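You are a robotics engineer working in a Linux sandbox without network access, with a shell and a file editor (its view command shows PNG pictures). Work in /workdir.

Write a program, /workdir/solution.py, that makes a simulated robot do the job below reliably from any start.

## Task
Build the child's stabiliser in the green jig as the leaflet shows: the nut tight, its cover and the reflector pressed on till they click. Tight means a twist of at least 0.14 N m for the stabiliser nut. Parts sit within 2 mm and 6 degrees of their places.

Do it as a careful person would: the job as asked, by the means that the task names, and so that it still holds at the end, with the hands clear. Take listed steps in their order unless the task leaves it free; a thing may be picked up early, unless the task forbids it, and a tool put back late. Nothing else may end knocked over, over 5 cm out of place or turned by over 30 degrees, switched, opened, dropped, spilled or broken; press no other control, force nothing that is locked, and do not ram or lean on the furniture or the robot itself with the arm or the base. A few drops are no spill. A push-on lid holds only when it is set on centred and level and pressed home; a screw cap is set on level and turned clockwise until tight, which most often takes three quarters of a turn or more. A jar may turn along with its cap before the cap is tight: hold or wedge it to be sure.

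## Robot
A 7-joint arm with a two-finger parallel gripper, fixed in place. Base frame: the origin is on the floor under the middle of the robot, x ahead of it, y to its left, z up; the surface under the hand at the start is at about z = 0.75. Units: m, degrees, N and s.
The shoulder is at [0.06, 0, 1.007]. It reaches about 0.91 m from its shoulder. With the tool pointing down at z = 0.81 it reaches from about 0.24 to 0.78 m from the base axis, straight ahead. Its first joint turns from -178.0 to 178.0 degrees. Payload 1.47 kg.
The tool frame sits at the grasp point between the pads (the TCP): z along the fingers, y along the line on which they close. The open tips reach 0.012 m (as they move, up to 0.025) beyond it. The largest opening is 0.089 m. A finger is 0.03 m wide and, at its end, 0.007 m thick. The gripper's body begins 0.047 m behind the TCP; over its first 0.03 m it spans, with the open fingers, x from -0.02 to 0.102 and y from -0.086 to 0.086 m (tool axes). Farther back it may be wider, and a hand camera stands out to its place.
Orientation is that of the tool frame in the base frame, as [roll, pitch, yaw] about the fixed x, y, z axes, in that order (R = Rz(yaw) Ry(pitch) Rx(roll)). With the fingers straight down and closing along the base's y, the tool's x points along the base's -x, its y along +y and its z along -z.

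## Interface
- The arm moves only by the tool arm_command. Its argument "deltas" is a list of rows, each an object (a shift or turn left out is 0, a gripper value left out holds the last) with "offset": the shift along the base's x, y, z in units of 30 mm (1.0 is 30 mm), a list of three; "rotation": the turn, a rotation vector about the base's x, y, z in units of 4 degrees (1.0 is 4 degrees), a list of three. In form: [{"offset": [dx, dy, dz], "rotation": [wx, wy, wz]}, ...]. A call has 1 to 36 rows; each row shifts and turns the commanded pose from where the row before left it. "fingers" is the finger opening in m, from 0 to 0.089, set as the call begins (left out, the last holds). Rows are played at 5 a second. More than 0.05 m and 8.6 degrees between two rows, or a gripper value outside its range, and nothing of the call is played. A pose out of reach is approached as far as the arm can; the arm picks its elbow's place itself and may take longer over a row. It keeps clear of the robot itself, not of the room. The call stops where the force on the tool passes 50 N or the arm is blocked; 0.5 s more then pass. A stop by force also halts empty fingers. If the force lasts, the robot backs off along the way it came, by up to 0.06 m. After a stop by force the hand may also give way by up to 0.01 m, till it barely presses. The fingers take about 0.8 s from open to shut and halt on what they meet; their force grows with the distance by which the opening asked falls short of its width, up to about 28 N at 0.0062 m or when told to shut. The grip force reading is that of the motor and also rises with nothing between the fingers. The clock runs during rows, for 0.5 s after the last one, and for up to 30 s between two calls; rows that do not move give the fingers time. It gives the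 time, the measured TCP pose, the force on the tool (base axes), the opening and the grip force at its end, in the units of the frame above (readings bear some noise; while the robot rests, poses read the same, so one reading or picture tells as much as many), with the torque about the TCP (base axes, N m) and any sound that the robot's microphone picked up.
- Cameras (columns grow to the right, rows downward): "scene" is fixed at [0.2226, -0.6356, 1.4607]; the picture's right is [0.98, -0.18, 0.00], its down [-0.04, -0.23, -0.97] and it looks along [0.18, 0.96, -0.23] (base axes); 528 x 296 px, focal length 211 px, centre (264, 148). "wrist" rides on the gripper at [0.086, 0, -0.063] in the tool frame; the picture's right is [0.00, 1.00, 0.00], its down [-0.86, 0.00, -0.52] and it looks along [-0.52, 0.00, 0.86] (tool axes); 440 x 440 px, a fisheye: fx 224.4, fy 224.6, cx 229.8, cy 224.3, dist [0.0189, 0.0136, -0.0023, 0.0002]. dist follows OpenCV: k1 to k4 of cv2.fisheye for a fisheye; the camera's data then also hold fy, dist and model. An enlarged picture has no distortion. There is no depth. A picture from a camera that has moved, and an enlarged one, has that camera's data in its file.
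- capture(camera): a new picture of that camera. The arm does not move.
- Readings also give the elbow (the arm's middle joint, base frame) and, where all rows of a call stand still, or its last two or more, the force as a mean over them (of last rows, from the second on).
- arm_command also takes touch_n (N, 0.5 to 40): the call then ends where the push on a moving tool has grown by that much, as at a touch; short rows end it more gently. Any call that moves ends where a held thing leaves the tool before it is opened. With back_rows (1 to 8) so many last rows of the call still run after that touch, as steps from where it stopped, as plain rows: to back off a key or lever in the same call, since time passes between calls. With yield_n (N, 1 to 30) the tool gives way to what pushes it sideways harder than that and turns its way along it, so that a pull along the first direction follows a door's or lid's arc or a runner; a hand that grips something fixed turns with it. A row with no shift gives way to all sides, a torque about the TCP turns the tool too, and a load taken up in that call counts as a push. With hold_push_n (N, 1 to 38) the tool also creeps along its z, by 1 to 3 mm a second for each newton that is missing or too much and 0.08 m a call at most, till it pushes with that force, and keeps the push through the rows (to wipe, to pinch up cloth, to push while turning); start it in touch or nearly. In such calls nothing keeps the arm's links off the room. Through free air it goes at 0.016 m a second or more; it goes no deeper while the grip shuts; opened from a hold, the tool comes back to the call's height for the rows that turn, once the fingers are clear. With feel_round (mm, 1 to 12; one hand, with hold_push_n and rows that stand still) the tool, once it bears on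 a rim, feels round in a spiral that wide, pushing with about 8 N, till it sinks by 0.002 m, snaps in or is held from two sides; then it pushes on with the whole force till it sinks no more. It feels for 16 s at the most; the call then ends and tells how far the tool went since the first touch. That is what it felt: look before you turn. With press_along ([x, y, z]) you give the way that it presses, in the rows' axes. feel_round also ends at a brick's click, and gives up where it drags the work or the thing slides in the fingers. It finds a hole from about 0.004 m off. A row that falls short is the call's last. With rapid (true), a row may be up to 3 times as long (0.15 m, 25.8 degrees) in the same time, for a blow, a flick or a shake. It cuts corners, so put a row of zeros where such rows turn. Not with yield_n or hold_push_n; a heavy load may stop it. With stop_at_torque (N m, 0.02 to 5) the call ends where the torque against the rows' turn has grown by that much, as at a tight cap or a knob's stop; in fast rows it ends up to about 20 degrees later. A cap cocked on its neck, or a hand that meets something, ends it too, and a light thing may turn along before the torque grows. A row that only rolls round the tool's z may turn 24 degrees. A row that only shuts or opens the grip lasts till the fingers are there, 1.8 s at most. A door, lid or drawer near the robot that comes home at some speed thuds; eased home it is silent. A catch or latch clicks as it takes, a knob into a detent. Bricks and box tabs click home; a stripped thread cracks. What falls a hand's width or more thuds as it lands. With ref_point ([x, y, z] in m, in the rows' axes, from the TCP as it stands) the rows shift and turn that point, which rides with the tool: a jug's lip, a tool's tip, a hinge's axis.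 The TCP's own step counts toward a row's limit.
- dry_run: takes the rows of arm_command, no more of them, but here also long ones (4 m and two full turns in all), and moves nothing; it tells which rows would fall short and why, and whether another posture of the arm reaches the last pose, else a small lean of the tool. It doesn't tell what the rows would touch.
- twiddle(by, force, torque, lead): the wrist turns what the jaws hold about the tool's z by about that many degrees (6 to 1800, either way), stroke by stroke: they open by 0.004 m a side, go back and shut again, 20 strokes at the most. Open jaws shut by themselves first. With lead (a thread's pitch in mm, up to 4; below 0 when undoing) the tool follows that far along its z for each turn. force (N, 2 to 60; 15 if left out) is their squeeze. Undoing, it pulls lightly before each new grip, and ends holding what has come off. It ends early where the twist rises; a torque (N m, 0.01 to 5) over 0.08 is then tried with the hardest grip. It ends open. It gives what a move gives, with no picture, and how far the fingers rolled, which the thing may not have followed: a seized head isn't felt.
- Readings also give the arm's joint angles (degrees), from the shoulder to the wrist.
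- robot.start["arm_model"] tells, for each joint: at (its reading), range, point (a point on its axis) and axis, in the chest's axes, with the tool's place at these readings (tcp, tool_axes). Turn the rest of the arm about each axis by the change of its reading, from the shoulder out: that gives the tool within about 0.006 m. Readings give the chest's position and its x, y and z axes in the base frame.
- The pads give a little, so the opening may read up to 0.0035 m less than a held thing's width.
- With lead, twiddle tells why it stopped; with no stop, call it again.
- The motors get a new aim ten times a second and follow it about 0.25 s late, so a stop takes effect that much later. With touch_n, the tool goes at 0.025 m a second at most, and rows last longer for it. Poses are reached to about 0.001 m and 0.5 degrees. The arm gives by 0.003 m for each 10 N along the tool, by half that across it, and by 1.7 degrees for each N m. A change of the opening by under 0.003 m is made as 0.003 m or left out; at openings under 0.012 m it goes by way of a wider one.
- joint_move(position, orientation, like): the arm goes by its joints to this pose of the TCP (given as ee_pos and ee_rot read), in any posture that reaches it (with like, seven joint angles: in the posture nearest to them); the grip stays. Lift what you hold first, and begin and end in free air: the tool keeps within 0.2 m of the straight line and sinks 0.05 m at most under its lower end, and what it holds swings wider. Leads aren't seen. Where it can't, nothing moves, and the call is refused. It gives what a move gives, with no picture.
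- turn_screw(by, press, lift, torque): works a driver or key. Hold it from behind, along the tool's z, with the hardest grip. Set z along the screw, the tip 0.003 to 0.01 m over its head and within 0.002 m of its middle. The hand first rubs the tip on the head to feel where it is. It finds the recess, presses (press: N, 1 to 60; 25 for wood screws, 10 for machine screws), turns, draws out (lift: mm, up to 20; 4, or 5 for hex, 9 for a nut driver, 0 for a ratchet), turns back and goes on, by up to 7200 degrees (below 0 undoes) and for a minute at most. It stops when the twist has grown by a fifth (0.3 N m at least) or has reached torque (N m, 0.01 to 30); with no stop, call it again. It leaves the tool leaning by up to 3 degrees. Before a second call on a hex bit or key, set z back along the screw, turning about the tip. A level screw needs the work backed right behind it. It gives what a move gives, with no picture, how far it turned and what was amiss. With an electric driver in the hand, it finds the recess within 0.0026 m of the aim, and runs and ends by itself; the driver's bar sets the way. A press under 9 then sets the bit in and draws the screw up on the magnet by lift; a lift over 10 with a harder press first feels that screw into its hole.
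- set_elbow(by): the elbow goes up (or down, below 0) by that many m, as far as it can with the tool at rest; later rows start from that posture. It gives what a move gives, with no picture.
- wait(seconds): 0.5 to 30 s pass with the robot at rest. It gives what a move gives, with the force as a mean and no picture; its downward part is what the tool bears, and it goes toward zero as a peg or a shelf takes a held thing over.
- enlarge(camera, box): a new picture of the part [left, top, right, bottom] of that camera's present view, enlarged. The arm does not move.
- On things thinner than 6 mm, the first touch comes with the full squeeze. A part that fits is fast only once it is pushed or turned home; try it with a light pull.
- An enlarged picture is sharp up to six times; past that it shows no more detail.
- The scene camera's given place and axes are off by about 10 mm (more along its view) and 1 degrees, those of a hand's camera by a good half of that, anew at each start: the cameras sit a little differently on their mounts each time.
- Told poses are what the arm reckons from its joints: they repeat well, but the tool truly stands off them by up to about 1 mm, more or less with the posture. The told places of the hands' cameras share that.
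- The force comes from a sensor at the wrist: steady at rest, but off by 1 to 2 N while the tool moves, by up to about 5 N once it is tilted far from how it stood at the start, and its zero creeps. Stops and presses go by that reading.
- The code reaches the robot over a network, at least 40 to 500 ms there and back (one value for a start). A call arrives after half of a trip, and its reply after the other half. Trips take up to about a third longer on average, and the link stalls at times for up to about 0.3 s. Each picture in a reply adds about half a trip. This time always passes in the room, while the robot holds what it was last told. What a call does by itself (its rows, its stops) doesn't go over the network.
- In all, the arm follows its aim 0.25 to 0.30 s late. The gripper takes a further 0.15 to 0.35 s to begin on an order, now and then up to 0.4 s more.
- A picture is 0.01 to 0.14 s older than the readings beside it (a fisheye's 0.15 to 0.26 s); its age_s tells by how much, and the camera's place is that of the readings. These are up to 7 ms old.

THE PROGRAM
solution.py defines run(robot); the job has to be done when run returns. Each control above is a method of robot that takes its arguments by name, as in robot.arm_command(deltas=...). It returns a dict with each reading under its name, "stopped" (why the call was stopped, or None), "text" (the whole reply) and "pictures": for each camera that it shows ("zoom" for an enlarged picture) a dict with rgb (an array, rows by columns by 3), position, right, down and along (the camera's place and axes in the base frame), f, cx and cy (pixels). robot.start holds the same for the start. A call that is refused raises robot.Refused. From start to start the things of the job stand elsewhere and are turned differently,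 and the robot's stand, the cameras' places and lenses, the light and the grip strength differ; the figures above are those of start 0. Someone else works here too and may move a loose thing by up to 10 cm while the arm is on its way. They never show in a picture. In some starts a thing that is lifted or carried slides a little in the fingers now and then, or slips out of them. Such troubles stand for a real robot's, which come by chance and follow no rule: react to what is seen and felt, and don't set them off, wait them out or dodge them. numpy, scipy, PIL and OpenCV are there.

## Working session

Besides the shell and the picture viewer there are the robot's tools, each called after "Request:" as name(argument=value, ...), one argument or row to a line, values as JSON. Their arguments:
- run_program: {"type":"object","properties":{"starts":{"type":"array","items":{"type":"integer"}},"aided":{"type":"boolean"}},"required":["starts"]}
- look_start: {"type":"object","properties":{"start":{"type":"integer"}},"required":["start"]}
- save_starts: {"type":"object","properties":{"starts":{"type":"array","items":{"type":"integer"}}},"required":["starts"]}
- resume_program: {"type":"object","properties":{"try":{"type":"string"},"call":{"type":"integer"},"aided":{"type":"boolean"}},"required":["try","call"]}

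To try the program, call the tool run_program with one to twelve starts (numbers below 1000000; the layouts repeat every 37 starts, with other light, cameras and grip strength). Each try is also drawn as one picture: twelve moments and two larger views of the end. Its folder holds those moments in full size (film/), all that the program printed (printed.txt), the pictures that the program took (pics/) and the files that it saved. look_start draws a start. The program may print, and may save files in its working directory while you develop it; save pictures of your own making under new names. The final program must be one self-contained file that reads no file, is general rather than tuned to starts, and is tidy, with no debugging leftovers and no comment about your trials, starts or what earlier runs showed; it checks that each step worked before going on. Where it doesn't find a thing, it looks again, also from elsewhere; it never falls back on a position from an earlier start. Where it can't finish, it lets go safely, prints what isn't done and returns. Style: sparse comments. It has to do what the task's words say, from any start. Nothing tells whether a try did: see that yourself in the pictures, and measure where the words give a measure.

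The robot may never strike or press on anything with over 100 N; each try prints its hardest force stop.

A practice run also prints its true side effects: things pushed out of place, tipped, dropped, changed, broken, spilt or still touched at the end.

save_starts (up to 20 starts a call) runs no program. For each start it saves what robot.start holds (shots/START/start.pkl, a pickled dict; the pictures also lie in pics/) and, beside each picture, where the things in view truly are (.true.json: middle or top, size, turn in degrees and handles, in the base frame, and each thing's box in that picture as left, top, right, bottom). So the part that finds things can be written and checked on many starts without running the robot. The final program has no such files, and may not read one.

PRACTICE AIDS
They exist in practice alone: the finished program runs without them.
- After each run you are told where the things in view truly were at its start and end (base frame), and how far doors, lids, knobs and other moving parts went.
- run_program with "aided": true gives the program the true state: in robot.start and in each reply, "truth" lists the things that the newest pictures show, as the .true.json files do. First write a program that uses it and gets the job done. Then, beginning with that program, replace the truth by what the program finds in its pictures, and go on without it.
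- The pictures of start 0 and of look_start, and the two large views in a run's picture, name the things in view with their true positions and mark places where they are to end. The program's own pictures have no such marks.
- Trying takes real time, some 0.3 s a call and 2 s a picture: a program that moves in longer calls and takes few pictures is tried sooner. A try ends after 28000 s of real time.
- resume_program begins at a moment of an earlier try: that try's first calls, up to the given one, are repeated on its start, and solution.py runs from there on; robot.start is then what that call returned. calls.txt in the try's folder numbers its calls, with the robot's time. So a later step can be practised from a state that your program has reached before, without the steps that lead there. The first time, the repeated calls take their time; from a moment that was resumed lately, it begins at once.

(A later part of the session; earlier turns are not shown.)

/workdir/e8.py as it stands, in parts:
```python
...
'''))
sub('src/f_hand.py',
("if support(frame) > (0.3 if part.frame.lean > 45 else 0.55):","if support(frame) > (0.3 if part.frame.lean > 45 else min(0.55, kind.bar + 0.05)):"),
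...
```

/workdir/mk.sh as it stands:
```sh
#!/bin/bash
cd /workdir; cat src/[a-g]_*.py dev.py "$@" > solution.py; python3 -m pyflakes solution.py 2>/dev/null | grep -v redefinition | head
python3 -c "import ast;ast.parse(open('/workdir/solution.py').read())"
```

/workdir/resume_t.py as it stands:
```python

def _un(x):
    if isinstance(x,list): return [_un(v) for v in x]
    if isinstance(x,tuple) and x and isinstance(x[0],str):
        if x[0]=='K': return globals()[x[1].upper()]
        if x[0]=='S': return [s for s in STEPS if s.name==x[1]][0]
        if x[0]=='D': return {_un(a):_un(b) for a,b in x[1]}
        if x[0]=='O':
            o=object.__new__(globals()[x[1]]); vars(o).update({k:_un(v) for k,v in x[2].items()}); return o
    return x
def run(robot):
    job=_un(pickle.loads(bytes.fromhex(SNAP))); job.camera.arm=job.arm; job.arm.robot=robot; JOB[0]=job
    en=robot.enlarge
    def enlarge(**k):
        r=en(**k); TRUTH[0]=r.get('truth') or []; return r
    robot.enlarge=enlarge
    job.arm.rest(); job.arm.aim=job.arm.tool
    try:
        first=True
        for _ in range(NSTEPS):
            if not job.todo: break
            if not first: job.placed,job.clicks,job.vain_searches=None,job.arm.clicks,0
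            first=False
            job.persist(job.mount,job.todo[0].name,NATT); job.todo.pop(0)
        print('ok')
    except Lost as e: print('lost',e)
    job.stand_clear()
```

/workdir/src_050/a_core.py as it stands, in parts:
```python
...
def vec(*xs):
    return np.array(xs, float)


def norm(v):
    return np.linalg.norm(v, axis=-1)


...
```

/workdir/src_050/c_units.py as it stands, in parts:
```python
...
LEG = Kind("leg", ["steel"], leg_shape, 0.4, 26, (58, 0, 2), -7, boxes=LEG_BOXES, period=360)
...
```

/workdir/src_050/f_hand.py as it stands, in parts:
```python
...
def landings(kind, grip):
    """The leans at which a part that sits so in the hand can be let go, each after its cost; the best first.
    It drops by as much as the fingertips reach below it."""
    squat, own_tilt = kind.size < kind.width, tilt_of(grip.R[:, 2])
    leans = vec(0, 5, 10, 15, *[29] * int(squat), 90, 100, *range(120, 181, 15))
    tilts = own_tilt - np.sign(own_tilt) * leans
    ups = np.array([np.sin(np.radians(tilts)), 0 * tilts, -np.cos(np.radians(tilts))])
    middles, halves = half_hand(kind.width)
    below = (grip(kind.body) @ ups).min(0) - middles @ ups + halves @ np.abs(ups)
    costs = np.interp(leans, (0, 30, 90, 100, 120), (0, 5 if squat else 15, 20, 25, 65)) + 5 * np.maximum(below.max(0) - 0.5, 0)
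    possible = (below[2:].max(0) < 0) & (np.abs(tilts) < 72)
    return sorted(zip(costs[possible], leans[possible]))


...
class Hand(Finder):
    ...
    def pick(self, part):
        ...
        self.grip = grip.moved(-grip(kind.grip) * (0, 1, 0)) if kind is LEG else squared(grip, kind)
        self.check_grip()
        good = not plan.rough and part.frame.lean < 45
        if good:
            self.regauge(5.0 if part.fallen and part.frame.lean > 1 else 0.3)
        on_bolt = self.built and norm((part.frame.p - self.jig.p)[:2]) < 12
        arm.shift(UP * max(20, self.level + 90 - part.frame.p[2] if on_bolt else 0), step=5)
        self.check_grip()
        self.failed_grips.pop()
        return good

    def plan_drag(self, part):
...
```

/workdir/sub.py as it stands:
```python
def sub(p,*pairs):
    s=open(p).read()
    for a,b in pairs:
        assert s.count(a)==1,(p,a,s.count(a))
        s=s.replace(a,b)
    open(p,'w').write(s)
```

```bash
cd /workdir && cat src/g_job.py dev.py
```

```text
# ---------------------------------------------------------------- the job

# Each part's foot is lowered from the entry, where it meets the assembly, to where it stops; it ends at its seat.
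Step = namedtuple("Step", "name kind x entry stop seat")
STEPS = [Step("bolt", BOLT, 0, 17.3, 12.5, 12.5),
         Step("first washer", WASHER, 0, 77, 21, 18.4),
         Step("bush", BUSH, 0, 77, 21.5, 21.5),
         Step("wheel", WHEEL, 0, 77, 20.9, 20.9),
         Step("second washer", WASHER, 0, 77, 57, 55),
         Step("leg", LEG, 0, 77, 58.5, 58.5),
         Step("third washer", WASHER, 0, 77, 64, 61.5),
         Step("nut", NUT, 0, 77, 73.5, 64.3),
         Step("cover", COVER, 0, 73, 66.2, 64.5),
         Step("reflector", REFLECTOR, REFLECTOR_HOLE, 61.5, 58.5, 56.5)]
TIGHT = 0.2
ATTEMPTS = 14


class Job(Hand):
    def __init__(self, robot):
        super().__init__(robot)
        self.todo = list(STEPS)
        self.placed = None
        self.clicks = self.vain_searches = 0

    def build(self):
        self.persist(self.find_way_about, "finding the jig and the parts", 3)
        while self.todo:
            self.placed, self.clicks, self.vain_searches = None, self.arm.clicks, 0
            self.persist(self.mount, self.todo[0].name, ATTEMPTS)
            self.todo.pop(0)

    def persist(self, action, name, attempts):
        for _ in range(attempts):
            try:
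                return action()
            except (Trouble, self.arm.robot.Refused) as trouble:
                print(f"{name}: {trouble}")
                self.arm.rest()
        raise Lost(f"{name}: too many attempts")

    def wanted(self):
        return [step.kind for step in self.todo]

    def find_way_about(self):
        self.find_jig()
        self.calibrate()
        self.survey(self.wanted())

    def mount(self):
        step = self.todo[0]
        self.free_hand()
        if not self.placed:
            self.check_assembly(step)
        if not self.placed:
            self.find_missing()
            self.clear_way()
            self.fetch(step.kind)
            self.insert(step)
        if step.kind is NUT:
            self.tighten(step)
        if step.kind in (COVER, REFLECTOR):
            self.press_home(step)

    def free_hand(self):
        """Brings the hand up and empty, whatever went wrong before."""
        if self.held and not self.holds():
            self.release()
        if self.clearance(self.arm.tool, self.arm.gap, self.obstacles(), self.load() if self.held else ()) < 10:
            on_axis = norm((self.arm.tool.p - self.jig.p)[:2]) < 70
            self.arm.shift(UP * max(20, self.level + (135 if on_axis else 80) - self.arm.tool.p[2]), step=8)
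        if self.held:
            self.put_down()

    def find_missing(self):
        """Where a search finds nothing or a stand has moved, the whole bench is taken in anew."""
        for _ in range(4):
            kind = next((kind for kind in self.wanted() if self.lacks(kind)), None)
            if kind is None:
                return
            expected, part = self.last_seen.get(kind), self.seek(kind)
            self.vain_searches += part is None
            if self.vain_searches > 2:
                raise Lost(f"the {kind.name} is nowhere to be seen")
            if part is None or self.on_stand(part) and expected is not None and norm(part.middle - expected) > 15:
                self.survey(self.wanted())
        raise Trouble("parts are missing")

    def lacks(self, kind):
        return sum(part.kind is kind for part in self.loose) < self.wanted().count(kind)

    def seat(self, step, height):
        return self.jig * Frame((step.x, 0, height))

    def clear_way(self):
        """Moves aside the parts that the wheel and the leg would cover or hem in."""
        coming = [Part(step.kind, self.seat(step, step.seat)) for step in self.todo if step.kind in (WHEEL, LEG)]
        if len(coming) < 2:
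            return
        points = np.vstack([part.points() for part in coming])
        for part in [part for part in self.loose if part.kind not in (BOLT, BUSH, WHEEL, LEG, self.todo[0].kind)]:
            away = norm((part.middle - self.jig.p)[:2])
            if away < 130 and not self.on_stand(part):
                plan = self.plan_pick(part, points) if away > 62 + part.kind.size else None
                if plan is None or plan.room < 3:
                    self.pick(part)
                    self.put_down()
        self.find_missing()

    def fetch(self, kind):
        """Takes up a part of this kind; one that lies or is hard to get at is first stood up in the open."""
        for _ in range(4):
            parts = [part for part in self.loose if part.kind is kind]
            if self.pick(min(parts, key=lambda part: (self.on_stand(part), norm(part.middle - self.arm.shoulder)))):
                return
            self.put_down()
            self.find_missing()
        raise Trouble(f"the {kind.name} does not stay upright")

    def height(self):
        return (self.arm.tool * self.grip).p[2] - self.level

    def plan_seat(self, step):
        frames = spins(self.seat(step, step.stop), range(0, 360, step.kind.period or 10))
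        seat = self.best_of(frames, (2, step.entry - step.stop + 2, step.entry - step.stop + 20))
        if seat is None:
            raise Trouble(f"the {step.kind.name} needs another grip")
        return seat

    def insert(self, step):
        kind, arm, rise = step.kind, self.arm, step.entry - step.stop
        self.carry(self.plan_seat(step).moved(UP * (rise + 15)))
        self.regauge()
        seat = self.plan_seat(step)
        self.carry(seat.moved(UP * (rise + 15)))
        self.lower(self.tool_for(seat.moved(UP * (rise + 2.5))))
        for attempt in range(3):
            self.regauge()
            arm.move(self.tool_for(seat.moved(UP * (rise + 2))), step=1.5, touch_n=4)
            if self.slide_on(step, attempt == 0):
                break
            arm.shift(UP * max(2, step.entry + 3 - self.height()), step=3)
        else:
            raise Trouble(f"the {kind.name} does not go on")
        if kind in (COVER, REFLECTOR) and arm.clicks == self.clicks:
            if self.height() < step.stop - 3.3:
                raise Trouble(f"the {kind.name} does not meet its seat")
            arm.shift(-UP * 14, step=1.0, touch_n=30)
        self.release()
        arm.shift(UP * (rise + 30))
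        self.confirm(step, [self.camera.close(seat(kind.middle), kind.size * 1.1 + 12)])
        if not self.placed:
            raise Trouble(f"the {kind.name} is not seen on its seat")

    def descend(self, step):
        """Lowers the part till it touches; gives how far it is from its stop."""
        self.check_grip()
        self.arm.shift(UP * (step.stop - 4 * (step.kind is not WASHER) - self.height()), step=1.5, touch_n=4)
        self.check_grip()
        return self.height() - step.stop

    def slide_on(self, step, first):
        """Tells whether the part got down to its stop. One that touches at another height than
        expected sits nearer to or farther from the camera than it seemed."""
        arm, rise = self.arm, step.entry - step.stop
        short = self.descend(step)
        if short < min(4, 0.3 * rise):
            return True
        if first and short > 0.6 * rise and 1.5 < abs(short - rise) < 7:
            ray = self.grip(step.kind.grip) - self.camera.mount.p
            self.grip = self.grip.moved(ray * (rise - short) / (arm.tool.R[2] @ ray))
            return False
        arm.play(still(8), hold_push_n=8, feel_round=3, press_along=DOWN)
        if not arm.reply["stopped"] and self.height() > step.stop + short - 1.5:
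            return False
        return arm.clicks > self.clicks or self.descend(step) < min(4, 0.6 * rise)

    def find_on_axis(self, step, views, top):
        """The part's frame where it sits on its axis, from its seat up to the top height, and the share of it found."""
        kind, post = step.kind, [POST.at(self.jig)]
        frames = spins(self.seat(step, step.seat), range(0, 60, 4) if kind.period == 60 else range(-3, 4) if kind is LEG else (0,))
        shifts = np.array([shift + UP * z for z in np.arange(-2, top - step.seat, 0.3) for shift in grid_of(0.5, 0.5)])
        frame = rank(views, kind.shape, frames, shifts, post)[0]
        return fit(views, kind.shape, frame, (0.5, 0.5, 1, 0.5, 0.5, 1.0 * bool(kind.period)), boxes=post)

    def confirm(self, step, views):
        """Counts the part as placed if the views show it on its seat."""
        frame, support = self.find_on_axis(step, views, step.stop + 3)
        if support > step.kind.bar and step.seat - 2.5 < frame.p[2] - self.level < step.stop + (4.5 if len(views) == 1 else 3):
            self.placed = Part(step.kind, frame)
            self.built.append(self.placed)

    def check_assembly(self, step):
        """A part that left the fingers over its seat may have fallen into place, or hang on the bolt."""
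        kind, seat = step.kind, Part(step.kind, self.seat(step, step.seat))
        if not self.lacks(kind) or kind not in self.last_seen or norm((self.last_seen[kind] - seat.middle)[:2]) > 30:
            return
        self.arm.fingers(OPEN)
        views = self.look_round(seat.middle + UP * (step.entry - step.seat) / 2, kind.size * 1.1 + 40)
        if len(views) < 2:
            raise Trouble("the assembly cannot be looked at")
        self.confirm(step, views)
        if not self.placed:
            leaning = [spun for lean in (0, 6, 12, 20, 30) for spun in spins(seat.frame * Frame((0, 0, 0), turn(0, lean, 0)), range(0, 360, 360 // (lean // 2 + 1)))]
            shifts = np.array([shift + UP * z for z in np.arange(step.stop - step.seat + 2, step.entry - step.seat + 3, 1.0) for shift in grid_of(3, 1)])
            frame = rank(views, kind.shape, leaning, shifts, blur=0.6)[0]
            frame, support = fit(views, kind.shape, frame, (2, 2, 2, 5, 5, 20 * bool(kind.period)), (1.5, 1.0, 0.5, 0.3))
            if support > kind.bar and frame.p[2] - self.level > step.stop + 1.5:
                self.note(Part(kind, frame, fallen=True))

    def look_again(self, step):
        """Measures the placed part anew, from where the hand is or else from all round."""
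        part = self.placed
        frame, support = self.find_on_axis(step, [self.look_at(part, 14)], step.stop + 4)
        if support < part.kind.bar:
            frame, support = self.find_on_axis(step, self.look_round(part.middle, part.kind.size + 30) or [self.look_at(part)], step.stop + 4)
        if support < part.kind.bar - 0.1:
            self.unseat()
        part.frame = frame
        return frame.p[2] - self.level

    def unseat(self):
        part, self.placed = self.placed, None
        self.built.remove(part)
        self.last_seen[part.kind] = part.middle
        raise Trouble(f"the {part.kind.name} is not on its seat")

    def tighten(self, step):
        arm, nut = self.arm, self.placed
        for _ in range(6):
            tool = self.tool_over(nut, NUT.low, NUT.width, nut.frame.yaw + np.arange(30, 360, 60))
            arm.fingers(NUT.width + 9)
            self.go(tool.moved(UP * 25))
            self.lower(tool)
            stopped = arm.twiddle(by=1800, force=15, torque=TIGHT, lead=1.5)["stopped"] or ""
            height = self.look_again(step)
            if "torque asked" in stopped:
                if height < step.seat + 3.5:
                    return
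                self.lower(self.tool_over(nut, NUT.low, NUT.width, [arm.tool.yaw]))
                arm.twiddle(by=-180, force=30, lead=-1.5)
                self.look_again(step)
        raise Trouble("the nut is not tight")

    def press_home(self, step):
        """Presses the part from above with the shut fingers, unless it has clicked and sits home."""
        arm, part = self.arm, self.placed
        if arm.clicks > self.clicks and part.frame.p[2] - self.level < step.seat + 1.5:
            return
        tool = self.tool_over(part, part.kind.body[:, 2].max(), 0, self.jig.yaw + np.arange(0, 360, 30))
        self.go(tool.moved(UP * 25))
        arm.fingers(0)
        self.lower(tool.moved(-UP * 5))
        if arm.tool.p[2] > tool.p[2] + 4:
            self.unseat()
        arm.shift(-UP * 18, step=1.0, touch_n=34)
        arm.shift(UP * 35)
        arm.fingers(part.kind.width + 9)
        if self.look_again(step) > step.seat + (2 if arm.clicks > self.clicks else 0.8):
            raise Trouble(f"the {part.kind.name} did not click home")

    def stand_clear(self):
        """Lets go of anything still held, on whatever is under it, and lifts the hand away."""
        arm = self.arm
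        arm.rest()
        if self.held:
            arm.shift(UP * min(-1, self.level + 20 - arm.tool.p[2]), step=4, touch_n=3)
            self.release()
        if not (self.leaflet and self.look_from(self.jig(40, -30, 60), 240, np.zeros(3), 120)):
            arm.shift(UP * max(5, self.level + 220 - arm.tool.p[2]), step=5, touch_n=5)


def run(robot):
    job = Job(robot)
    try:
        job.build()
        print("The stabiliser is built.")
    except (Lost, robot.Refused) as reason:
        print(f"Not done: {', '.join(step.name for step in job.todo)} ({reason})")
    job.stand_clear()

import pickle,time
np.set_printoptions(precision=1,suppress=True,linewidth=190)
_log=open('log.txt','w')
def log(*a): print(*a,file=_log,flush=True)
_fit=fit; _n=[0]
def _draw(view,pts,img):
    for p in view.project(pts):
        if np.isfinite(p).all() and abs(p).max()<5000: cv2.circle(img,(int(round(p[0]*8)),int(round(p[1]*8))),6,(255,0,0),-1,cv2.LINE_AA,3)
def dump(v): return dict(rgb=v.rgb,told=(v.told.p,v.told.R),eye=(v.eye.p,v.eye.R),tool=(v.tool.p,v.tool.R),gap=v.gap,focal=v.focal,centre=v.centre,dist=v.dist)
import sys
def fit(views,shape,frame,*a,**k):
    F,s=_fit(views,shape,frame,*a,**k)
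    if shape not in (jig_shape,sheet_shape,socket_shape) and sys._getframe(1).f_code.co_name not in ('<genexpr>',):
        v=views[-1]; img=v.rgb.copy(); _draw(v,F(v.outline(shape,F)[::2,:3]),img); _n[0]+=1
        who=sys._getframe(1).f_code.co_name
        cv2.imwrite(f'o{_n[0]:03d}_{shape.__self__.name}_{who}_{int(s*100)}.jpg',img[...,::-1])
        pickle.dump((dump(v),(frame.p,frame.R),(F.p,F.R)),open(f'v{_n[0]:03d}.pkl','wb'))
        log(f'     o{_n[0]:03d} {who} {shape.__self__.name} {s:.2f}',JOB[0].jig.local(F.p),f'lean {F.lean:.0f} moved',JOB[0].arm.tool.R.T@(F.p-frame.p))
    return F,s
JOB=[None]
def _extra(r):
    known=('time','ee_pos','ee_rot','wrist_force','mean force','ft_torque','finger_gap','grasp_force','joint angles','elbow','chest position','chest axes','text','pictures','truth','stopped','stops so far')
    return {k:v for k,v in r.items() if k not in known and 'joints allow' not in k and 'stopped in' not in k}
_play=Arm.play
def play(s,steps,**k):
    ok=_play(s,steps,**k); j=JOB[0]
    if j and j.jig and ('touch_n' in k or 'hold_push_n' in k) and (not ok or 'hold_push_n' in k or k['touch_n']>10):
        log('      push',k.get('touch_n','feel'),'foot' if j.held else 'tip',j.jig.local((s.tool*j.grip).p if j.held else s.tool(0,0,tip_depth(s.gap))),'F',s.force,'gap',round(s.gap,1))
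    return ok
Arm.play=play
_read=Arm.read
def read(s,r):
    x=_extra(r); st=r.get('stopped') or ''
    if hasattr(s,'reply') and (x or (st and 'changed by as much' not in st)): log('      reply',r['time'],st[:110],str(x).replace('out of reach, approached as far as the arm can','OOR')[:90],np.round(r['joint angles']) if 'reach' in str(x) else '')
    return _read(s,r)
Arm.read=read
def _plain(x):
    if isinstance(x,Kind): return ('K',x.name)
    if isinstance(x,Step): return ('S',x.name)
    if isinstance(x,(Frame,Box,Part,Arm,Camera,Job,View)): return ('O',type(x).__name__,{k:_plain(v) for k,v in vars(x).items() if k not in ('robot','reply','smooth') and not (k=='arm' and isinstance(x,Camera))})
    if isinstance(x,list): return [_plain(v) for v in x]
    if isinstance(x,dict): return ('D',[(_plain(k),_plain(v)) for k,v in x.items()])
    return x
_k=[0]
def snap(s):
    _k[0]+=1; pickle.dump(_plain(s),open(f's{_k[0]}.pkl','wb')); return f's{_k[0]}'
def _wrap(cls,name,after=None):
    f=getattr(cls,name)
    def g(s,*a,**k):
        JOB[0]=s; t=time.process_time()
        if not after: log(f'[{s.arm.reply["time"]:.0f}s] {name}',*[getattr(x,'name',None) or x.kind.name for x in a])
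        try: r=f(s,*a,**k)
        except (Trouble,Lost) as e: log('  TROUBLE in',name,e,snap(s) if not hasattr(e,'s') else ''); e.s=1; raise
        if after: log(f'  {name} cpu {time.process_time()-t:.1f}',after(s,r,*a))
        return r
    setattr(cls,name,g)
for _m in ('insert','pick','put_down','seek','press_home','drag'): _wrap(Job,_m)
_wrap(Job,'plan_drag',lambda s,r,*a:r and (np.round(tool_angles(r[0])),s.jig.R.T@r[1]))
_wrap(Job,'calibrate',lambda s,r:(s.jig.p,round(s.jig.yaw,1)))
_wrap(Job,'survey',lambda s,r,*a:' '.join(p.kind.name[:4]+str(s.jig.local(p.frame.p).round().astype(int).tolist()).replace(' ','')+(f'^{p.frame.lean:.0f}' if p.frame.lean>1 else '') for p in s.loose)+f' clutter {len(s.clutter)} bulk {len(s.bulk)}')
_pp=Job.plan_pick
_wrap(Job,'plan_pick',lambda s,r,p,*a:p.kind.name+' '+(f'angles {np.round(tool_angles(r[0]))} gap {r[1]} room {r[2]:.1f}{" ROUGH"*r[3]} pad {r[0].local(p.frame(p.kind.grip))}' if r else 'None'))
_pp2=Job.plan_pick
def plan_pick(s,*a,**k): return (_pp if sys._getframe(1).f_code.co_name=='handy' else _pp2)(s,*a,**k)
Job.plan_pick=plan_pick
_sight=Finder.map_bench
def map_bench(s,sights):
    pickle.dump(dict(views=[dump(x.view) for x in sights],jig=(s.jig.p,s.jig.R),leaflet=(s.leaflet.p,s.leaflet.R),tint=s.bench_tint,built=[(p.kind.name,p.frame.p,p.frame.R) for p in s.built]),open(f'survey{_n[0]}.pkl','wb'))
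    return _sight(s,sights)
Finder.map_bench=map_bench
NAMES={'stabiliser axle bolt':'bolt','stabiliser washer':'washer','brass wheel bush':'bush','pink stabiliser wheel':'wheel','white stabiliser leg':'leg','stabiliser nut':'nut','black nut cover':'cover','round orange reflector':'reflector'}
TRUTH=[[]]
_init=Arm.__init__
def _arm_init(s,robot):
    en=robot.enlarge
    def enlarge(**k):
        r=en(**k); TRUTH[0]=r.get('truth') or []; return r
    robot.enlarge=enlarge; _init(s,robot)
Arm.__init__=_arm_init
def _true(s,part):
    t=[x for x in TRUTH[0] if NAMES.get(x['name'])==part.kind.name]
    if not t: return ''
    x=min(t,key=lambda x:norm(vec(*x['centre'])*1e3-part.middle))
    return f"true-est {vec(*x['centre'])*1e3-part.middle} tilt {x['tilt']} est {part.frame.lean:.0f}"
_wrap(Job,'measure',lambda s,r,p:_true(s,p))
_wrap(Job,'regauge',lambda s,r,*a:_true(s,s.held)+f' gap {s.arm.gap:.1f}')

_fp=find_pose
def find_pose(sights,kind,guess,known,boxes,floor):
    F,sup=_fp(sights,kind,guess,known,boxes,floor); j=JOB[0]; level=j.level; _n[0]+=1; ims=[]
    for x in sights:
        img=x.view.rgb.copy()
        if F: _draw(x.view,F(x.view.outline(kind.outline,F)[::2,:3]),img)
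        ims.append(img)
    cv2.imwrite(f'o{_n[0]:03d}_{kind.name}_locate_{int(sup*100)}.jpg',np.hstack(ims)[...,::-1])
    pickle.dump(dict(views=[dump(x.view) for x in sights],kind=kind.name,guess=guess,known=known,boxes=[(b.span,b.frame.p,b.frame.R) for b in boxes],level=level,tint=j.bench_tint,truth=TRUTH[0]),open(f'l{_n[0]:03d}.pkl','wb'))
    log(f'     o{_n[0]:03d} LOCATE {kind.name} guess',j.jig.local(guess),f'{sup:.2f}',*((j.jig.local(F(kind.middle)),_true(j,Part(kind,F)) or f'lean {F.lean:.0f}') if F else ()))
    return F,sup
_wrap(Job,'plan_rest',lambda s,r:f'{s.jig.local(r.p)} lean {r.lean:.0f} tool {np.round(tool_angles(s.tool_for(r)))}')
_sc=Job.stand_clear
def stand_clear(s):
    _sc(s)
    if s.jig:
        try:
            s.arm.fingers(OPEN); s.go(s.viewpoint(s.jig(30,0,60),150,s.jig.R@vec(0,-95,0))); cv2.imwrite('end.jpg',s.camera.close(s.jig(40,0,55),110).rgb[...,::-1])
            log('END',s.arm.clicks,*[f"{NAMES[x['name']]}{s.jig.local(vec(*x['centre'])*1e3).round(1).tolist()}" for x in TRUTH[0] if x['name'] in NAMES])
        except Trouble: pass
Job.stand_clear=stand_clear

_tg=Arm.tangled
def tangled(s):
    t=_tg(s); d=s.joints[4:]-s.wrist_angles(s.tool)
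    if t or abs(d[2])>25: log('      POSTURE',t,s.joints.round(),s.wrist_angles(s.tool).round())
    return t
Arm.tangled=tangled

_re=Arm.raise_elbow
def raise_elbow(s):
    r=s.reply; _re(s)
    if s.reply is not r: log('      ELBOW',r['elbow'],s.reply['elbow'],np.round(r['joint angles']),s.joints.round(),'dt %.1f'%(s.reply['time']-r['time']),'moved',vec(*s.reply['ee_pos'])*1e3-vec(*r['ee_pos'])*1e3)
Arm.raise_elbow=raise_elbow
ATTEMPTS=7
_mount=Job.mount
def mount(s):
    if s.arm.reply['time']>CAP: raise Lost('dev time cap')
    return _mount(s)
Job.mount=mount
CAP=2000
```

Request:
run_program(
  starts=[23,26,27,28],
)

```text
start 23: the program ran to its end; ended at 1543 s after 558 calls; force stops 0; side effects: none; picture: runs/050_start23/film.png
truly, at the start (base frame, m): stabiliser axle bolt middle [0.311, 0.421, 0.782], turned -87.0 degrees; stabiliser washer middle [0.456, 0.176, 0.771], turned -40.0 degrees; brass wheel bush middle [0.248, 0.416, 0.767], turned -21.0 degrees; pink stabiliser wheel middle [0.222, 0.675, 0.766], turned 118.0 degrees; white stabiliser leg middle [0.595, 0.19, 0.79], turned -46.0 degrees; stabiliser nut middle [0.312, 0.361, 0.754], turned -80.0 degrees; black nut cover middle [0.06, 0.608, 0.759], turned 30.0 degrees; round orange reflector middle [0.513, 0.312, 0.757], turned 76.0 degrees; stabiliser leaflet middle [0.521, 0.464, 0.883], turned -45.0 degrees
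truly, at the end (base frame, m): pink stabiliser wheel middle [0.354, 0.382, 0.788], turned 110.0 degrees; stabiliser washer middle [0.354, 0.382, 0.807], turned -12.0 degrees; white stabiliser leg middle [0.408, 0.328, 0.828], turned -45.0 degrees; stabiliser washer middle [0.354, 0.381, 0.813], turned 28.0 degrees; black nut cover middle [0.354, 0.382, 0.824], turned 16.0 degrees; round orange reflector middle [0.384, 0.352, 0.814], turned -90.0 degrees; stabiliser leaflet middle [0.521, 0.464, 0.883], turned -45.0 degrees; washer peg board middle [0.491, 0.147, 0.762], turned -40.0 degrees; leg rest middle [0.591, 0.194, 0.778], turned -46.0 degrees; reflector rest middle [0.672, 0.219, 0.756], turned -45.0 degrees; hand brush middle [0.778, 0.141, 0.789], turned 51.0 degrees
reflector: the reflector does not stay upright
reflector: the reflector is not where it seemed to be
The stabiliser is built.

start 26: the program ran to its end; ended at 767 s after 298 calls; force stops 0; side effects: none; picture: runs/050_start26/film.png
truly, at the start (base frame, m): stabiliser axle bolt middle [0.416, 0.289, 0.782], turned -111.0 degrees; stabiliser washer middle [0.581, 0.177, 0.771], turned -55.0 degrees; brass wheel bush middle [0.503, 0.367, 0.767], turned -71.0 degrees; pink stabiliser wheel middle [0.236, 0.626, 0.766], turned 40.0 degrees; white stabiliser leg middle [0.643, 0.205, 0.79], turned -45.0 degrees; stabiliser nut middle [0.427, 0.654, 0.754], turned -3.0 degrees; black nut cover middle [0.264, 0.521, 0.759], turned 51.0 degrees; round orange reflector middle [0.468, 0.217, 0.757], turned 2.0 degrees; stabiliser leaflet middle [0.592, 0.464, 0.883], turned -45.0 degrees
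truly, at the end (base frame, m): pink stabiliser wheel middle [0.424, 0.382, 0.788], turned 42.0 degrees; stabiliser washer middle [0.425, 0.382, 0.807], turned -14.0 degrees; white stabiliser leg middle [0.479, 0.328, 0.828], turned -45.0 degrees; stabiliser washer middle [0.425, 0.382, 0.813], turned -11.0 degrees; black nut cover middle [0.424, 0.382, 0.824], turned 60.0 degrees; round orange reflector middle [0.455, 0.352, 0.814], turned 126.0 degrees; washer peg board middle [0.607, 0.14, 0.762], turned -55.0 degrees; leg rest middle [0.639, 0.209, 0.778], turned -45.0 degrees; stabiliser leaflet middle [0.592, 0.464, 0.883], turned -45.0 degrees; reflector rest middle [0.743, 0.219, 0.756], turned -45.0 degrees
The stabiliser is built.

start 27: the program ran to its end; ended at 845 s after 301 calls; force stops 0; side effects: none; picture: runs/050_start27/film.png
truly, at the start (base frame, m): stabiliser washer middle [0.599, -0.222, 0.771], turned -70.0 degrees; brass wheel bush middle [0.618, 0.187, 0.767], turned 117.0 degrees; pink stabiliser wheel middle [0.701, 0.384, 0.766], turned 82.0 degrees; stabiliser washer middle [0.614, -0.264, 0.771], turned -70.0 degrees; white stabiliser leg middle [0.699, -0.213, 0.79], turned -90.0 degrees; stabiliser washer middle [0.629, -0.306, 0.771], turned -70.0 degrees; black nut cover middle [0.596, 0.037, 0.759], turned 16.0 degrees; round orange reflector middle [0.591, -0.059, 0.757], turned -26.0 degrees; washer peg board middle [0.614, -0.264, 0.762], turned -70.0 degrees; leg rest middle [0.699, -0.207, 0.778], turned -90.0 degrees
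truly, at the end (base frame, m): pink stabiliser wheel middle [0.67, 0.07, 0.788], turned 124.0 degrees; white stabiliser leg middle [0.67, -0.006, 0.828], turned -90.0 degrees; stabiliser washer middle [0.67, 0.07, 0.813], turned -13.0 degrees; black nut cover middle [0.67, 0.07, 0.824], turned 107.0 degrees; round orange reflector middle [0.67, 0.028, 0.814], turned 49.0 degrees; stabiliser leaflet middle [0.847, 0.01, 0.883], turned -90.0 degrees; leg rest middle [0.699, -0.207, 0.778], turned -90.0 degrees; washer peg board middle [0.614, -0.264, 0.762], turned -70.0 degrees; reflector rest middle [0.78, -0.27, 0.756], turned -90.0 degrees
reflector: the reflector is no longer where it was
The stabiliser is built.

start 28: the program ran to its end; ended at 795 s after 313 calls; force stops 0; side effects: none; picture: runs/050_start28/film.png
truly, at the start (base frame, m): stabiliser axle bolt middle [0.531, 0.159, 0.782], turned -100.0 degrees; stabiliser washer middle [0.604, 0.146, 0.771], turned -55.0 degrees; brass wheel bush middle [0.401, 0.416, 0.767], turned 9.0 degrees; pink stabiliser wheel middle [0.373, 0.649, 0.766], turned 91.0 degrees; stabiliser washer middle [0.63, 0.109, 0.771], turned -55.0 degrees; white stabiliser leg middle [0.707, 0.141, 0.79], turned -45.0 degrees; stabiliser washer middle [0.656, 0.072, 0.771], turned -55.0 degrees; stabiliser nut middle [0.384, 0.324, 0.754], turned -100.0 degrees; black nut cover middle [0.481, 0.22, 0.759], turned 44.0 degrees; stabiliser leaflet middle [0.627, 0.429, 0.883], turned -45.0 degrees; washer peg board middle [0.63, 0.109, 0.762], turned -55.0 degrees
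truly, at the end (base frame, m): pink stabiliser wheel middle [0.459, 0.347, 0.788], turned 120.0 degrees; stabiliser washer middle [0.459, 0.347, 0.807], turned -3.0 degrees; white stabiliser leg middle [0.514, 0.293, 0.828], turned -45.0 degrees; stabiliser washer middle [0.46, 0.346, 0.813], turned -5.0 degrees; black nut cover middle [0.46, 0.346, 0.824], turned -87.0 degrees; round orange reflector middle [0.49, 0.317, 0.814], turned -160.0 degrees; stabiliser leaflet middle [0.627, 0.429, 0.883], turned -45.0 degrees; washer peg board middle [0.63, 0.109, 0.762], turned -55.0 degrees; leg rest middle [0.703, 0.146, 0.778], turned -45.0 degrees; reflector rest middle [0.778, 0.184, 0.756], turned -45.0 degrees; hand brush middle [0.884, 0.106, 0.789], turned 50.0 degrees
reflector: the reflector is not seen on its seat
The stabiliser is built.
```

```bash
cd /workdir && cat lg.sh mo.py && sed -n '/pick reflector/,$p' runs/050_start23/log.txt | cut -c1-190 | head -120
```

```text
#!/bin/bash
grep -vE "^     o[0-9]+ (pinpoint|measure|regauge) .* (0\.[6-9][0-9]|1\.00) |regauge cpu|measure cpu|pick (bolt|washer|bush|wheel|leg|nut|cover|refl)|reply [0-9.]+ +\{'hardest|survey cpu|calibrate cpu" runs/$1/log.txt | sed 's/  */ /g; s/\[ /[/g; s/ \]/]/g' | cut -c1-${2:-130}
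import sys,glob,cv2,numpy as np
from PIL import Image
run=sys.argv[1]; size=int(sys.argv[2]); ims=[]
for n in sys.argv[3:]:
    r=run
    if ':' in n: r,n=n.split(':')
    f=glob.glob(f'/workdir/runs/{r}/o{int(n):03d}_*.jpg')[0] if n.isdigit() else f'/workdir/runs/{r}/{n}.jpg'
    im=np.array(Image.open(f))
    for k in range(im.shape[1]//im.shape[0]):
        t=cv2.resize(im[:,k*im.shape[0]:(k+1)*im.shape[0]],(size,size),interpolation=cv2.INTER_AREA); cv2.putText(t,n,(3,14),0,0.5,(0,255,255),1); ims.append(t)
c=min(len(ims),1320//size); o=np.zeros((size*((len(ims)+c-1)//c),size*c,3),np.uint8)
for k,i in enumerate(ims): o[k//c*size:k//c*size+size,k%c*size:k%c*size+size]=i
Image.fromarray(o).save('/workdir/pics/a.png')
[886s] pick reflector
     o090 best_of reflector 0.48 [161.9  63.6  15.8] lean 180 moved [ 0.2  0.1 -0.1]
  measure cpu 0.5 
  plan_pick cpu 2.4 reflector angles [-110.   10.    0.] gap 30 room 1.7 pad [-9.5 -0.  21.6]
  plan_pick cpu 18.7 reflector angles [-110.   10.    0.] gap 30 room 1.7 ROUGH pad [-9.5 -0.  21.6]
     o091 pinpoint reflector 0.64 [161.6  63.5  15.7] lean 180 moved [-0.1 -0.1  0. ]
     o092 support reflector 0.77 [161.6  63.4  15.7] lean 180 moved [0.  0.1 0. ]
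[932s] put_down
  plan_rest cpu 0.3 [421.1 -34.6  16.7] lean 165 tool [125.  -5.   0.]
      push 3 foot [421.9 -35.2  17.4] F [ 0.3 -0.1  0.9] gap 22.8
[958s] seek reflector
     o093 LOCATE reflector guess [424. -36.   0.] 0.68 [423.6 -35.    7.9] lean 180
[975s] pick reflector
     o094 best_of reflector 0.45 [423.7 -35.2  15.5] lean 180 moved [-0.1 -0.1 -0.2]
  measure cpu 0.2 
  plan_pick cpu 0.5 reflector angles [70. 60.  0.] gap 37 room 8.0 pad [-11.4  -0.   23.2]
     o095 pinpoint reflector 0.55 [423.7 -34.8  15.8] lean 180 moved [ 0.2  0.2 -0.4]
     o096 support reflector 0.72 [423.7 -34.7  15.8] lean 180 moved [0.  0.  0.1]
[1002s] put_down
  plan_rest cpu 0.3 [423.8 -42.2  13.4] lean 100 tool [-129.  -20.    0.]
      push 3 foot [423.3 -41.6  13.4] F [-0.3  0.   0.9] gap 22.8
[1023s] seek reflector
      POSTURE False [ 89.  48. -82.  98.  19.  69.  76.] [-31.  73. 112.]
      POSTURE True [ 90.  46. -68. 124.  29.  28.  48.] [-53.  35. 113.]
     o097 LOCATE reflector guess [420.5 -34.6   0. ] 0.71 [419.1 -36.4  11.9] lean 90
[1049s] pick reflector
     o098 best_of reflector 0.81 [419.6 -43.9  11.9] lean 90 moved [ 0.4 -0.3  0. ]
  measure cpu 0.3 
  plan_pick cpu 0.2 reflector angles [52.  0.  0.] gap 37 room 8.0 pad [ 5.   0.  14.5]
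     o099 pinpoint reflector 0.80 [420.4 -43.8  12.3] lean 90 moved [ 0.1 -0.  -0.4]
     o100 support reflector 0.90 [420.5 -43.8  12.3] lean 90 moved [-0.  0.  0.]
[1086s] put_down
  plan_rest cpu 3.7 [430.4 -35.   11.4] lean 90 tool [135.   0.   0.]
      push 3 foot [430.5 -35.   12.2] F [-0.7  0.   1. ] gap 22.4
[1103s] seek reflector
     o101 LOCATE reflector guess [421.9 -36.6   0. ] 0.61 [423.4 -34.6  12.1] lean 90
      POSTURE False [  7. -52.  39. 160.  29.  38.   5.] [-28.  38.  54.]
      POSTURE False [ 15. -33.  60. 162.   1.  24.  67.] [-53.  37. 116.]
     o102 LOCATE reflector guess [ 10.4 -24.3  35. ] 0.00
     o103 LOCATE reflector guess [-384.1  301.9    0. ] 0.00
     o104 LOCATE reflector guess [-408.8  285.1    0. ] 0.00
     o105 LOCATE reflector guess [-318.1  164.2    0. ] 0.00
     o106 LOCATE reflector guess [-488.6  157.9    0. ] 0.00
[1310s] pick reflector
     o107 best_of reflector 0.66 [431.  -34.5  12.2] lean 90 moved [-0.2  0.7 -0.1]
  measure cpu 0.6 
  plan_pick cpu 0.1 reflector angles [135. -10.   0.] gap 37 room 6.2 pad [-9.  -0.  18.4]
     o108 pinpoint reflector 0.80 [431.  -34.6  12.3] lean 90 moved [-0.2  0.1 -0.1]
     o109 support reflector 0.88 [431.  -34.6  12.3] lean 90 moved [0. 0. 0.]
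[1336s] put_down
  plan_rest cpu 0.2 [423.9 -36.6   0.6] lean 15 tool [75. 65.  0.]
      push 3 foot [423.6 -36.7   0.6] F [ 0.1 -0.6  0.6] gap 22.4
[1352s] seek reflector
      POSTURE True [-55. -44.  66. 141.  50.  38. -12.] [-28.  28.  49.]
     o110 find_pose reflector 0.70 [423.4 -36.4   2.3] lean 28 moved [ 0.3 -0.4 -0.9]
     o111 LOCATE reflector guess [422.7 -35.2   0. ] 0.70 [421.6 -33.4   8.9] lean 28
[1412s] pick reflector
     o112 best_of reflector 0.76 [423.8 -36.6   2.4] lean 28 moved [-0.1  0.2 -0.1]
  measure cpu 0.3 
  plan_pick cpu 0.1 reflector angles [-104.   30.    0.] gap 30 room 2.9 pad [ 0.  -0.  22.4]
  plan_pick cpu 0.5 reflector angles [146. -10.   0.] gap 30 room 8.0 ROUGH pad [-0.   0.  17.7]
     o113 pinpoint reflector 0.75 [423.4 -36.3   2.4] lean 28 moved [ 0.3 -0.1 -0. ]
     o114 support reflector 0.94 [423.4 -36.2   2.4] lean 28 moved [0. 0. 0.]
[1433s] put_down
  plan_rest cpu 0.2 [423.  -34.9   0. ] lean 0 tool [135.  -1.   0.]
      push 3 foot [423.2 -35.2   0.9] F [-0.4 -0.8  0.7] gap 23.2
[1442s] pick reflector
     o115 best_of reflector 0.61 [423.4 -31.7   0. ] lean 0 moved [0.4 0.4 0.1]
     o116 best_of reflector 0.41 [423.4 -31.9   0. ] lean 0 moved [0.3 0.2 0.1]
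  TROUBLE in measure the reflector is not where it seemed to be s3
  TROUBLE in pick the reflector is not where it seemed to be 
[1446s] seek reflector
     o117 find_pose reflector 0.77 [422.6 -37.6   1.9] lean 27 moved [-0.2 -0.3 -0.2]
     o118 LOCATE reflector guess [423.7 -31.6   0. ] 0.77 [422.9 -34.3   8.5] lean 27
[1463s] pick reflector
     o119 best_of reflector 0.82 [422.6 -37.8   2. ] lean 27 moved [ 0.1  0.1 -0.1]
  measure cpu 0.3 
  plan_pick cpu 0.1 reflector angles [41. 10.  0.] gap 37 room 8.0 pad [-12.    0.   22.2]
     o120 pinpoint reflector 0.80 [422.9 -37.7   1.7] lean 27 moved [-0.3 -0.   0.2]
     o121 support reflector 0.93 [423.  -37.7   1.7] lean 27 moved [-0.   0.1  0. ]
     o122 regauge reflector 0.98 [423.1 -38.    2. ] lean 28 moved [-0.2  0.1 -0.1]
  regauge cpu 0.1  gap 22.8
[1486s] insert reflector
     o123 regauge reflector 0.96 [41.8 -0.2 76.5] lean 0 moved [-0. -0. -0.]
  regauge cpu 0.1  gap 22.8
     o124 regauge reflector 0.93 [41.7  0.4 63.5] lean 0 moved [-0.  0. -0.]
  regauge cpu 0.1  gap 22.8
      push 4 foot [42.5 -0.4 61.9] F [-0.2 -0.4  0.1] gap 22.8
      reply 1514.7 stopped in row 8: it sank and bears again, or is held from two sides; the commanded pose is now the measured o {'the tool went since the first touch': [-0.0007, -0.0018, 0
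      push feel foot [42.7 -0.7 59. ] F [-0.1  0.6  1.3] gap 22.8
      push 4 foot [42.8 -0.7 59. ] F [-0.2  0.1  1.6] gap 22.8
      reply 1520.0  {'heard': 'snap'} 
      push 30 foot [42.5  0.1 57.6] F [-5.7 -6.5 28. ] gap 22.8
     o125 find_on_axis reflector 0.86 [42.6  0.2 57.8] lean 0 moved [ 0.4  0.2 -0.4]
[1524s] press_home reflector
      POSTURE False [ -30.   46.   71.  116.   -7.   58. -102.] [  38.   67. -139.]
      POSTURE True [-74.  22. 112. 126.  -7.  60. -80.] [  17.   62. -102.]
END 2
```

```bash
cd /workdir && sed -n '/pick reflector/,$p' runs/050_start27/log.txt | cut -c1-190 | head -50; echo; sed -n '/pick reflector/,$p' runs/050_start28/log.txt | cut -c1-190 | head -50
```

```text
[746s] pick reflector
     o079 best_of reflector 0.93 [128.6 -79.7   0.2] lean 0 moved [ 0.  -0.1 -0.1]
     o080 best_of reflector 0.93 [128.6 -79.7   0.1] lean 0 moved [ 0.  -0.1 -0.1]
  measure cpu 0.4 
  plan_pick cpu 0.2 reflector angles [140.   0.   0.] gap 37 room 8.0 pad [ 0.  -0.  20.9]
     o081 pinpoint reflector 0.17 [129.9 -77.7   0.5] lean 0 moved [ 0.1  0.2 -0.3]
     o082 support reflector 0.00 [129.9 -77.7   0.5] lean 0 moved [0. 0. 0.]
     o083 pinpoint reflector 0.32 [130.4 -78.9  14.5] lean 10 moved [-1.7 -1.  -0.7]
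     o084 pinpoint reflector 0.00 [137.3 -76.5   0.2] lean 0 moved [0. 0. 0.]
     o085 support reflector 0.00 [130.4 -78.9  14.5] lean 10 moved [-0.  0. -0.]
  TROUBLE in pick the reflector is no longer where it was s1
[759s] seek reflector
     o086 find_pose reflector 0.78 [219.6 -68.3   1.3] lean 1 moved [ 0.2  0.  -0.4]
     o087 LOCATE reflector guess [220.2 -67.7   0. ] 0.78 [219.5 -68.4   8.7] lean 1
[780s] pick reflector
     o088 best_of reflector 0.91 [219.9 -68.4   1.1] lean 1 moved [-0.1 -0.1  0.2]
  measure cpu 0.3 
  plan_pick cpu 0.2 reflector angles [20.  0.  0.] gap 37 room 8.0 pad [ 0. -0. 21.]
     o089 pinpoint reflector 0.91 [219.9 -68.4   0.5] lean 1 moved [-0.3 -0.1  0.6]
     o090 support reflector 0.92 [220.  -68.4   0.5] lean 1 moved [-0.   0.1  0. ]
     o091 regauge reflector 0.82 [219.6 -68.6   0.6] lean 0 moved [-0. -0. -0.]
  regauge cpu 0.1  gap 22.8
[804s] insert reflector
     o092 regauge reflector 0.91 [41.5  0.4 76.3] lean 0 moved [0.1 0.1 0.1]
  regauge cpu 0.1  gap 22.8
     o093 regauge reflector 0.86 [41.2  0.4 63.9] lean 0 moved [0. 0. 0.]
  regauge cpu 0.1  gap 22.8
      push 4 foot [41.6  0.2 61.4] F [-0.3 -0.2 -0.3] gap 22.8
      reply 828.3 stopped in row 8: it sank and bears again, or is held from two sides; the commanded pose is now the measured o {'the tool went since the first touch': [-0.0004, -0.0004, -0
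      push feel foot [41.6  0.3 57.3] F [-0.3 -0.4  0.6] gap 22.8
     o094 find_on_axis reflector 0.88 [42.4  0.5 56.7] lean 0 moved [ 0.1 -0.  -0.1]
[832s] press_home reflector
END 2

[682s] pick reflector
     o077 best_of reflector 0.83 [323.8 192.3   0.3] lean 0 moved [-0.2 -0.1 -0.3]
     o078 best_of reflector 0.83 [323.8 192.3   0.3] lean 0 moved [-0.4 -0.3 -0.3]
  measure cpu 0.8 
  plan_pick cpu 0.2 reflector angles [70. 45.  0.] gap 30 room 4.2 pad [-12.    0.   22.3]
     o079 pinpoint reflector 0.74 [323.7 192.1   1.9] lean 0 moved [ 1.3  0.3 -1. ]
     o080 support reflector 0.88 [323.5 192.    1.9] lean 0 moved [-0.1 -0.2 -0. ]
     o081 regauge reflector 0.95 [323.6 192.    0.8] lean 0 moved [-0.1 -0.1  0.1]
  regauge cpu 0.1  gap 22.8
[703s] insert reflector
     o082 regauge reflector 0.94 [41.2  1.1 76.1] lean 0 moved [-0.1  0.   0.1]
  regauge cpu 0.1  gap 22.8
     o083 regauge reflector 0.90 [41.8  0.7 63.9] lean 0 moved [-0.1 -0.   0.1]
  regauge cpu 0.1  gap 22.8
      push 4 foot [42.1  0.3 62.4] F [-0.2 -0.4  0.9] gap 22.8
      reply 740.2 stopped in row 8: it sank and bears again, or is held from two sides; the commanded pose is now the measured o {'the tool went since the first touch': [0.0011, -0.0005, -0.
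      push feel foot [43.3  1.1 58.9] F [-0.9 -0.9  1.7] gap 22.8
      push 4 foot [43.3  1.  58.9] F [-0.5 -0.6  1.1] gap 22.8
      reply 745.3  {'heard': 'snap'} 
      push 30 foot [43.3  0.7 56.4] F [-9.7 -8.3 24.6] gap 22.8
     o084 find_on_axis reflector 0.67 [42.2  0.4 61.2] lean 0 moved [ 1.3 -0.  -1. ]
  TROUBLE in insert the reflector is not seen on its seat s1
     o085 find_on_axis reflector 0.80 [42.3  0.8 58.3] lean 0 moved [-0.3  0.3  0.3]
[767s] press_home reflector
      push 4 tip [42.6  0.8 71.2] F [ 0.  -0.1  0.6] gap 0.0
      push 34 tip [42.4  2.4 70.8] F [-10.   -7.4  30.6] gap 0.0
     o086 find_on_axis reflector 0.87 [42.7  0.6 57.2] lean 0 moved [-0.7 -0.1  1.2]
END 2
```

```bash
cd /workdir && for d in runs/0[2-5]*_start*; do [ -f $d/log.txt ] || continue; awk -v d=$d '/^\[[0-9]+s\] (pick|insert)/{cur=$2" "$3} /held thing left|is not in the fingers|sits badly/{ if (!(cur in seen)) {print d, cur, substr($0,1,90); seen[cur]=1} }' $d/log.txt; done | sed 's/  */ /g' | cut -c1-130 | head -60
```

```text
runs/021_start7 pick reflector TROUBLE in regauge the reflector is not in the fingers
runs/023_start5 insert third TROUBLE in insert the washer is not in the fingers
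runs/024_start5 insert first reply 195.9 stopped in row 20: the held thing left the tool; the commanded pose is n
runs/025_start1 insert wheel reply 496.3 stopped in row 6: the held thing left the tool; the commanded pose is no
runs/025_start5 pick cover TROUBLE in pick the cover is not in the fingers
runs/029_start16 insert bush reply 238.1 stopped in row 10: the held thing left the tool; the commanded pose is n
runs/032_start0 pick bolt reply 260.7 stopped in row 16: the held thing left the tool; the commanded pose is n
runs/032_start11 insert bolt TROUBLE in regauge the bolt sits badly in the fingers s2
runs/032_start11 pick washer TROUBLE in pick the washer is not in the fingers s5
runs/032_start12 insert bolt reply 150.2 stopped in row 5: the held thing left the tool; the commanded pose is no
runs/032_start9 pick leg TROUBLE in pick the leg is not in the fingers s5
runs/034_start0 insert second TROUBLE in insert the washer is not in the fingers s1
runs/034_start0 pick washer TROUBLE in pick the washer is not in the fingers s8
runs/034_start16 insert first reply 198.2 stopped in row 7: the held thing left the tool; the commanded pose is no
runs/034_start9 insert bolt reply 120.9 stopped in row 21: the held thing left the tool; the commanded pose is n
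runs/036_start0 pick washer reply 535.2 stopped in row 8: the held thing left the tool; the commanded pose is no
runs/038_start0 pick washer TROUBLE in pick the washer is not in the fingers s2
runs/039_start12 insert bolt reply 153.1 stopped in row 11: the held thing left the tool; the commanded pose is n
runs/039_start19 pick nut TROUBLE in regauge the nut sits badly in the fingers s1
runs/039_start19 pick reflector TROUBLE in pick the reflector is not in the fingers s2
runs/040_start0 insert bolt reply 154.7 stopped in row 13: the held thing left the tool; the commanded pose is n
runs/040_start19 pick nut TROUBLE in regauge the nut sits badly in the fingers s1
runs/045_start22 insert wheel reply 290.1 stopped in row 10: the held thing left the tool; the commanded pose is n
runs/045_start25 pick nut TROUBLE in regauge the nut sits badly in the fingers s1
```

```bash
cd /workdir && cat chaos.py | head -60; cat rs.sh; ls runs | tr '\n' ' '
```

```text
SALT=1; CHANCE=0.45; MOST=5
_go=Site.go; _rng=[None]; _dropped=[]
def go(s,goal,load=()):
    arm=s.arm
    if _rng[0] is None: _rng[0]=np.random.default_rng(int(abs(s.jig.p[:2]).sum())//5*5+SALT)
    if load and norm(goal.p-arm.tool.p)>40 and len(_dropped)<MOST and s.held.kind not in _dropped and _rng[0].random()<CHANCE:
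        way=s.way_to(goal,load); k=int(_rng[0].integers(0,len(way))); _dropped.append(s.held.kind)
        if k: arm.follow(way[:k])
        rest=way[k:k+3]; a=arm.aim
        log('  CHAOS drop',s.held.kind.name,s.jig.local((arm.tool*s.grip).p).round())
        arm.play([(q.p-p.p,turn_of(q.R@p.R.T)) for p,q in zip([a]+rest,rest)]+still(3),fingers=(arm.gap+7)/1000)
        arm.fingers(0); raise Trouble("chaos")
    return _go(s,goal,load)
Site.go=go
#!/bin/bash
# rs.sh RUN k nsteps natt [extra]: builds a solution that goes on from snapshot k; prints the call to resume at
cd /workdir; python3 - "$@" <<'P'
import sys,pickle
run,k,n,a=sys.argv[1:5]
b=open(f'runs/{run}/s{k}.pkl','rb').read()
open('resume.py','w').write(f"\nSNAP='{b.hex()}'\nNSTEPS={n};NATT={a}\n"+open('resume_t.py').read())
import re
log=open(f'runs/{run}/log.txt').read().split('\n')
i=[j for j,l in enumerate(log) if l.endswith(f' s{k}')][0]
t=[l for l in log[:i] if l.startswith('[')][-1]; print(t,log[i]); t=float(t[1:t.index('s')])
C=open(f'runs/{run}/calls.txt').read().split('\n')
print([c for c in C if c and t-3<float(c.split()[1])<t+45])
P
./mk.sh resume.py "${@:5}"
002_start0 003_start0 004_start3 005_start1 005_start13 005_start15 005_start16 005_start18 005_start19 005_start2 005_start3 005_start4 005_start6 006_start0 007_start0 008_start0 009_start0 010_start1 010_start12 010_start13 010_start16 010_start18 010_start2 010_start3 010_start4 010_start6 010_start7 010_start8 010_start9 011_start2 011_start4 012_start4 013_start4 014_start3 014_start4 014_start6 014_start8 015_start8 016_start4 017_start13 017_start2 017_start5 017_start9 018_start13 018_start5 019_start5 020_start13 020_start7 021_start7 022_start0 022_start13 022_start7 022_start9 023_start5 023_start7 024_start5 024_start7 025_start1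 025_start13 025_start18 025_start2 025_start4 025_start5 026_start0 027_start0 028_start16 029_start1 029_start10 029_start16 029_start2 029_start3 029_start6 030_start6 031_start6 032_start0 032_start11 032_start12 032_start14 032_start7 032_start9 033_start37 033_start39 033_start40 033_start43 033_start44 033_start46 033_start47 033_start48 033_start51 033_start52 033_start54 033_start56 034_start0 034_start16 034_start6 034_start7 034_start8 034_start9 035_start0 036_start0 037_start0 038_start0 039_start11 039_start12 039_start14 039_start15 039_start17 039_start19 040_start0 040_start15 040_start16 040_start19 041_start0 042_start16 043_start16 044_start20 044_start21 044_start22 044_start23 044_start24 044_start25 045_start22 045_start23 045_start24 045_start25 046_start22 047_start22 048_start22 049_start22 050_start23 050_start26 050_start27 050_start28 
```

```bash
cd /workdir && python3 - <<'P'
from sub import sub
sub('src/f_hand.py',("""        self.failed_grips.pop()
        return good""","""        self.failed_grips.pop()
        self.finds = [find for find in self.finds if norm(find - part.middle) > 20]
        return good"""),
("""    leans = vec(0, 5, 10, 15, *[29] * int(squat), 90, 100, *range(120, 181, 15))
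""","""    leans = vec(0, 5, 10, 15, *[29] * int(squat), *[90, 100, *range(120, 181, 15)] * (kind is not LEG))
"""))
P
./mk.sh && python3 -c "import solution"
```

```text
(no output)
```

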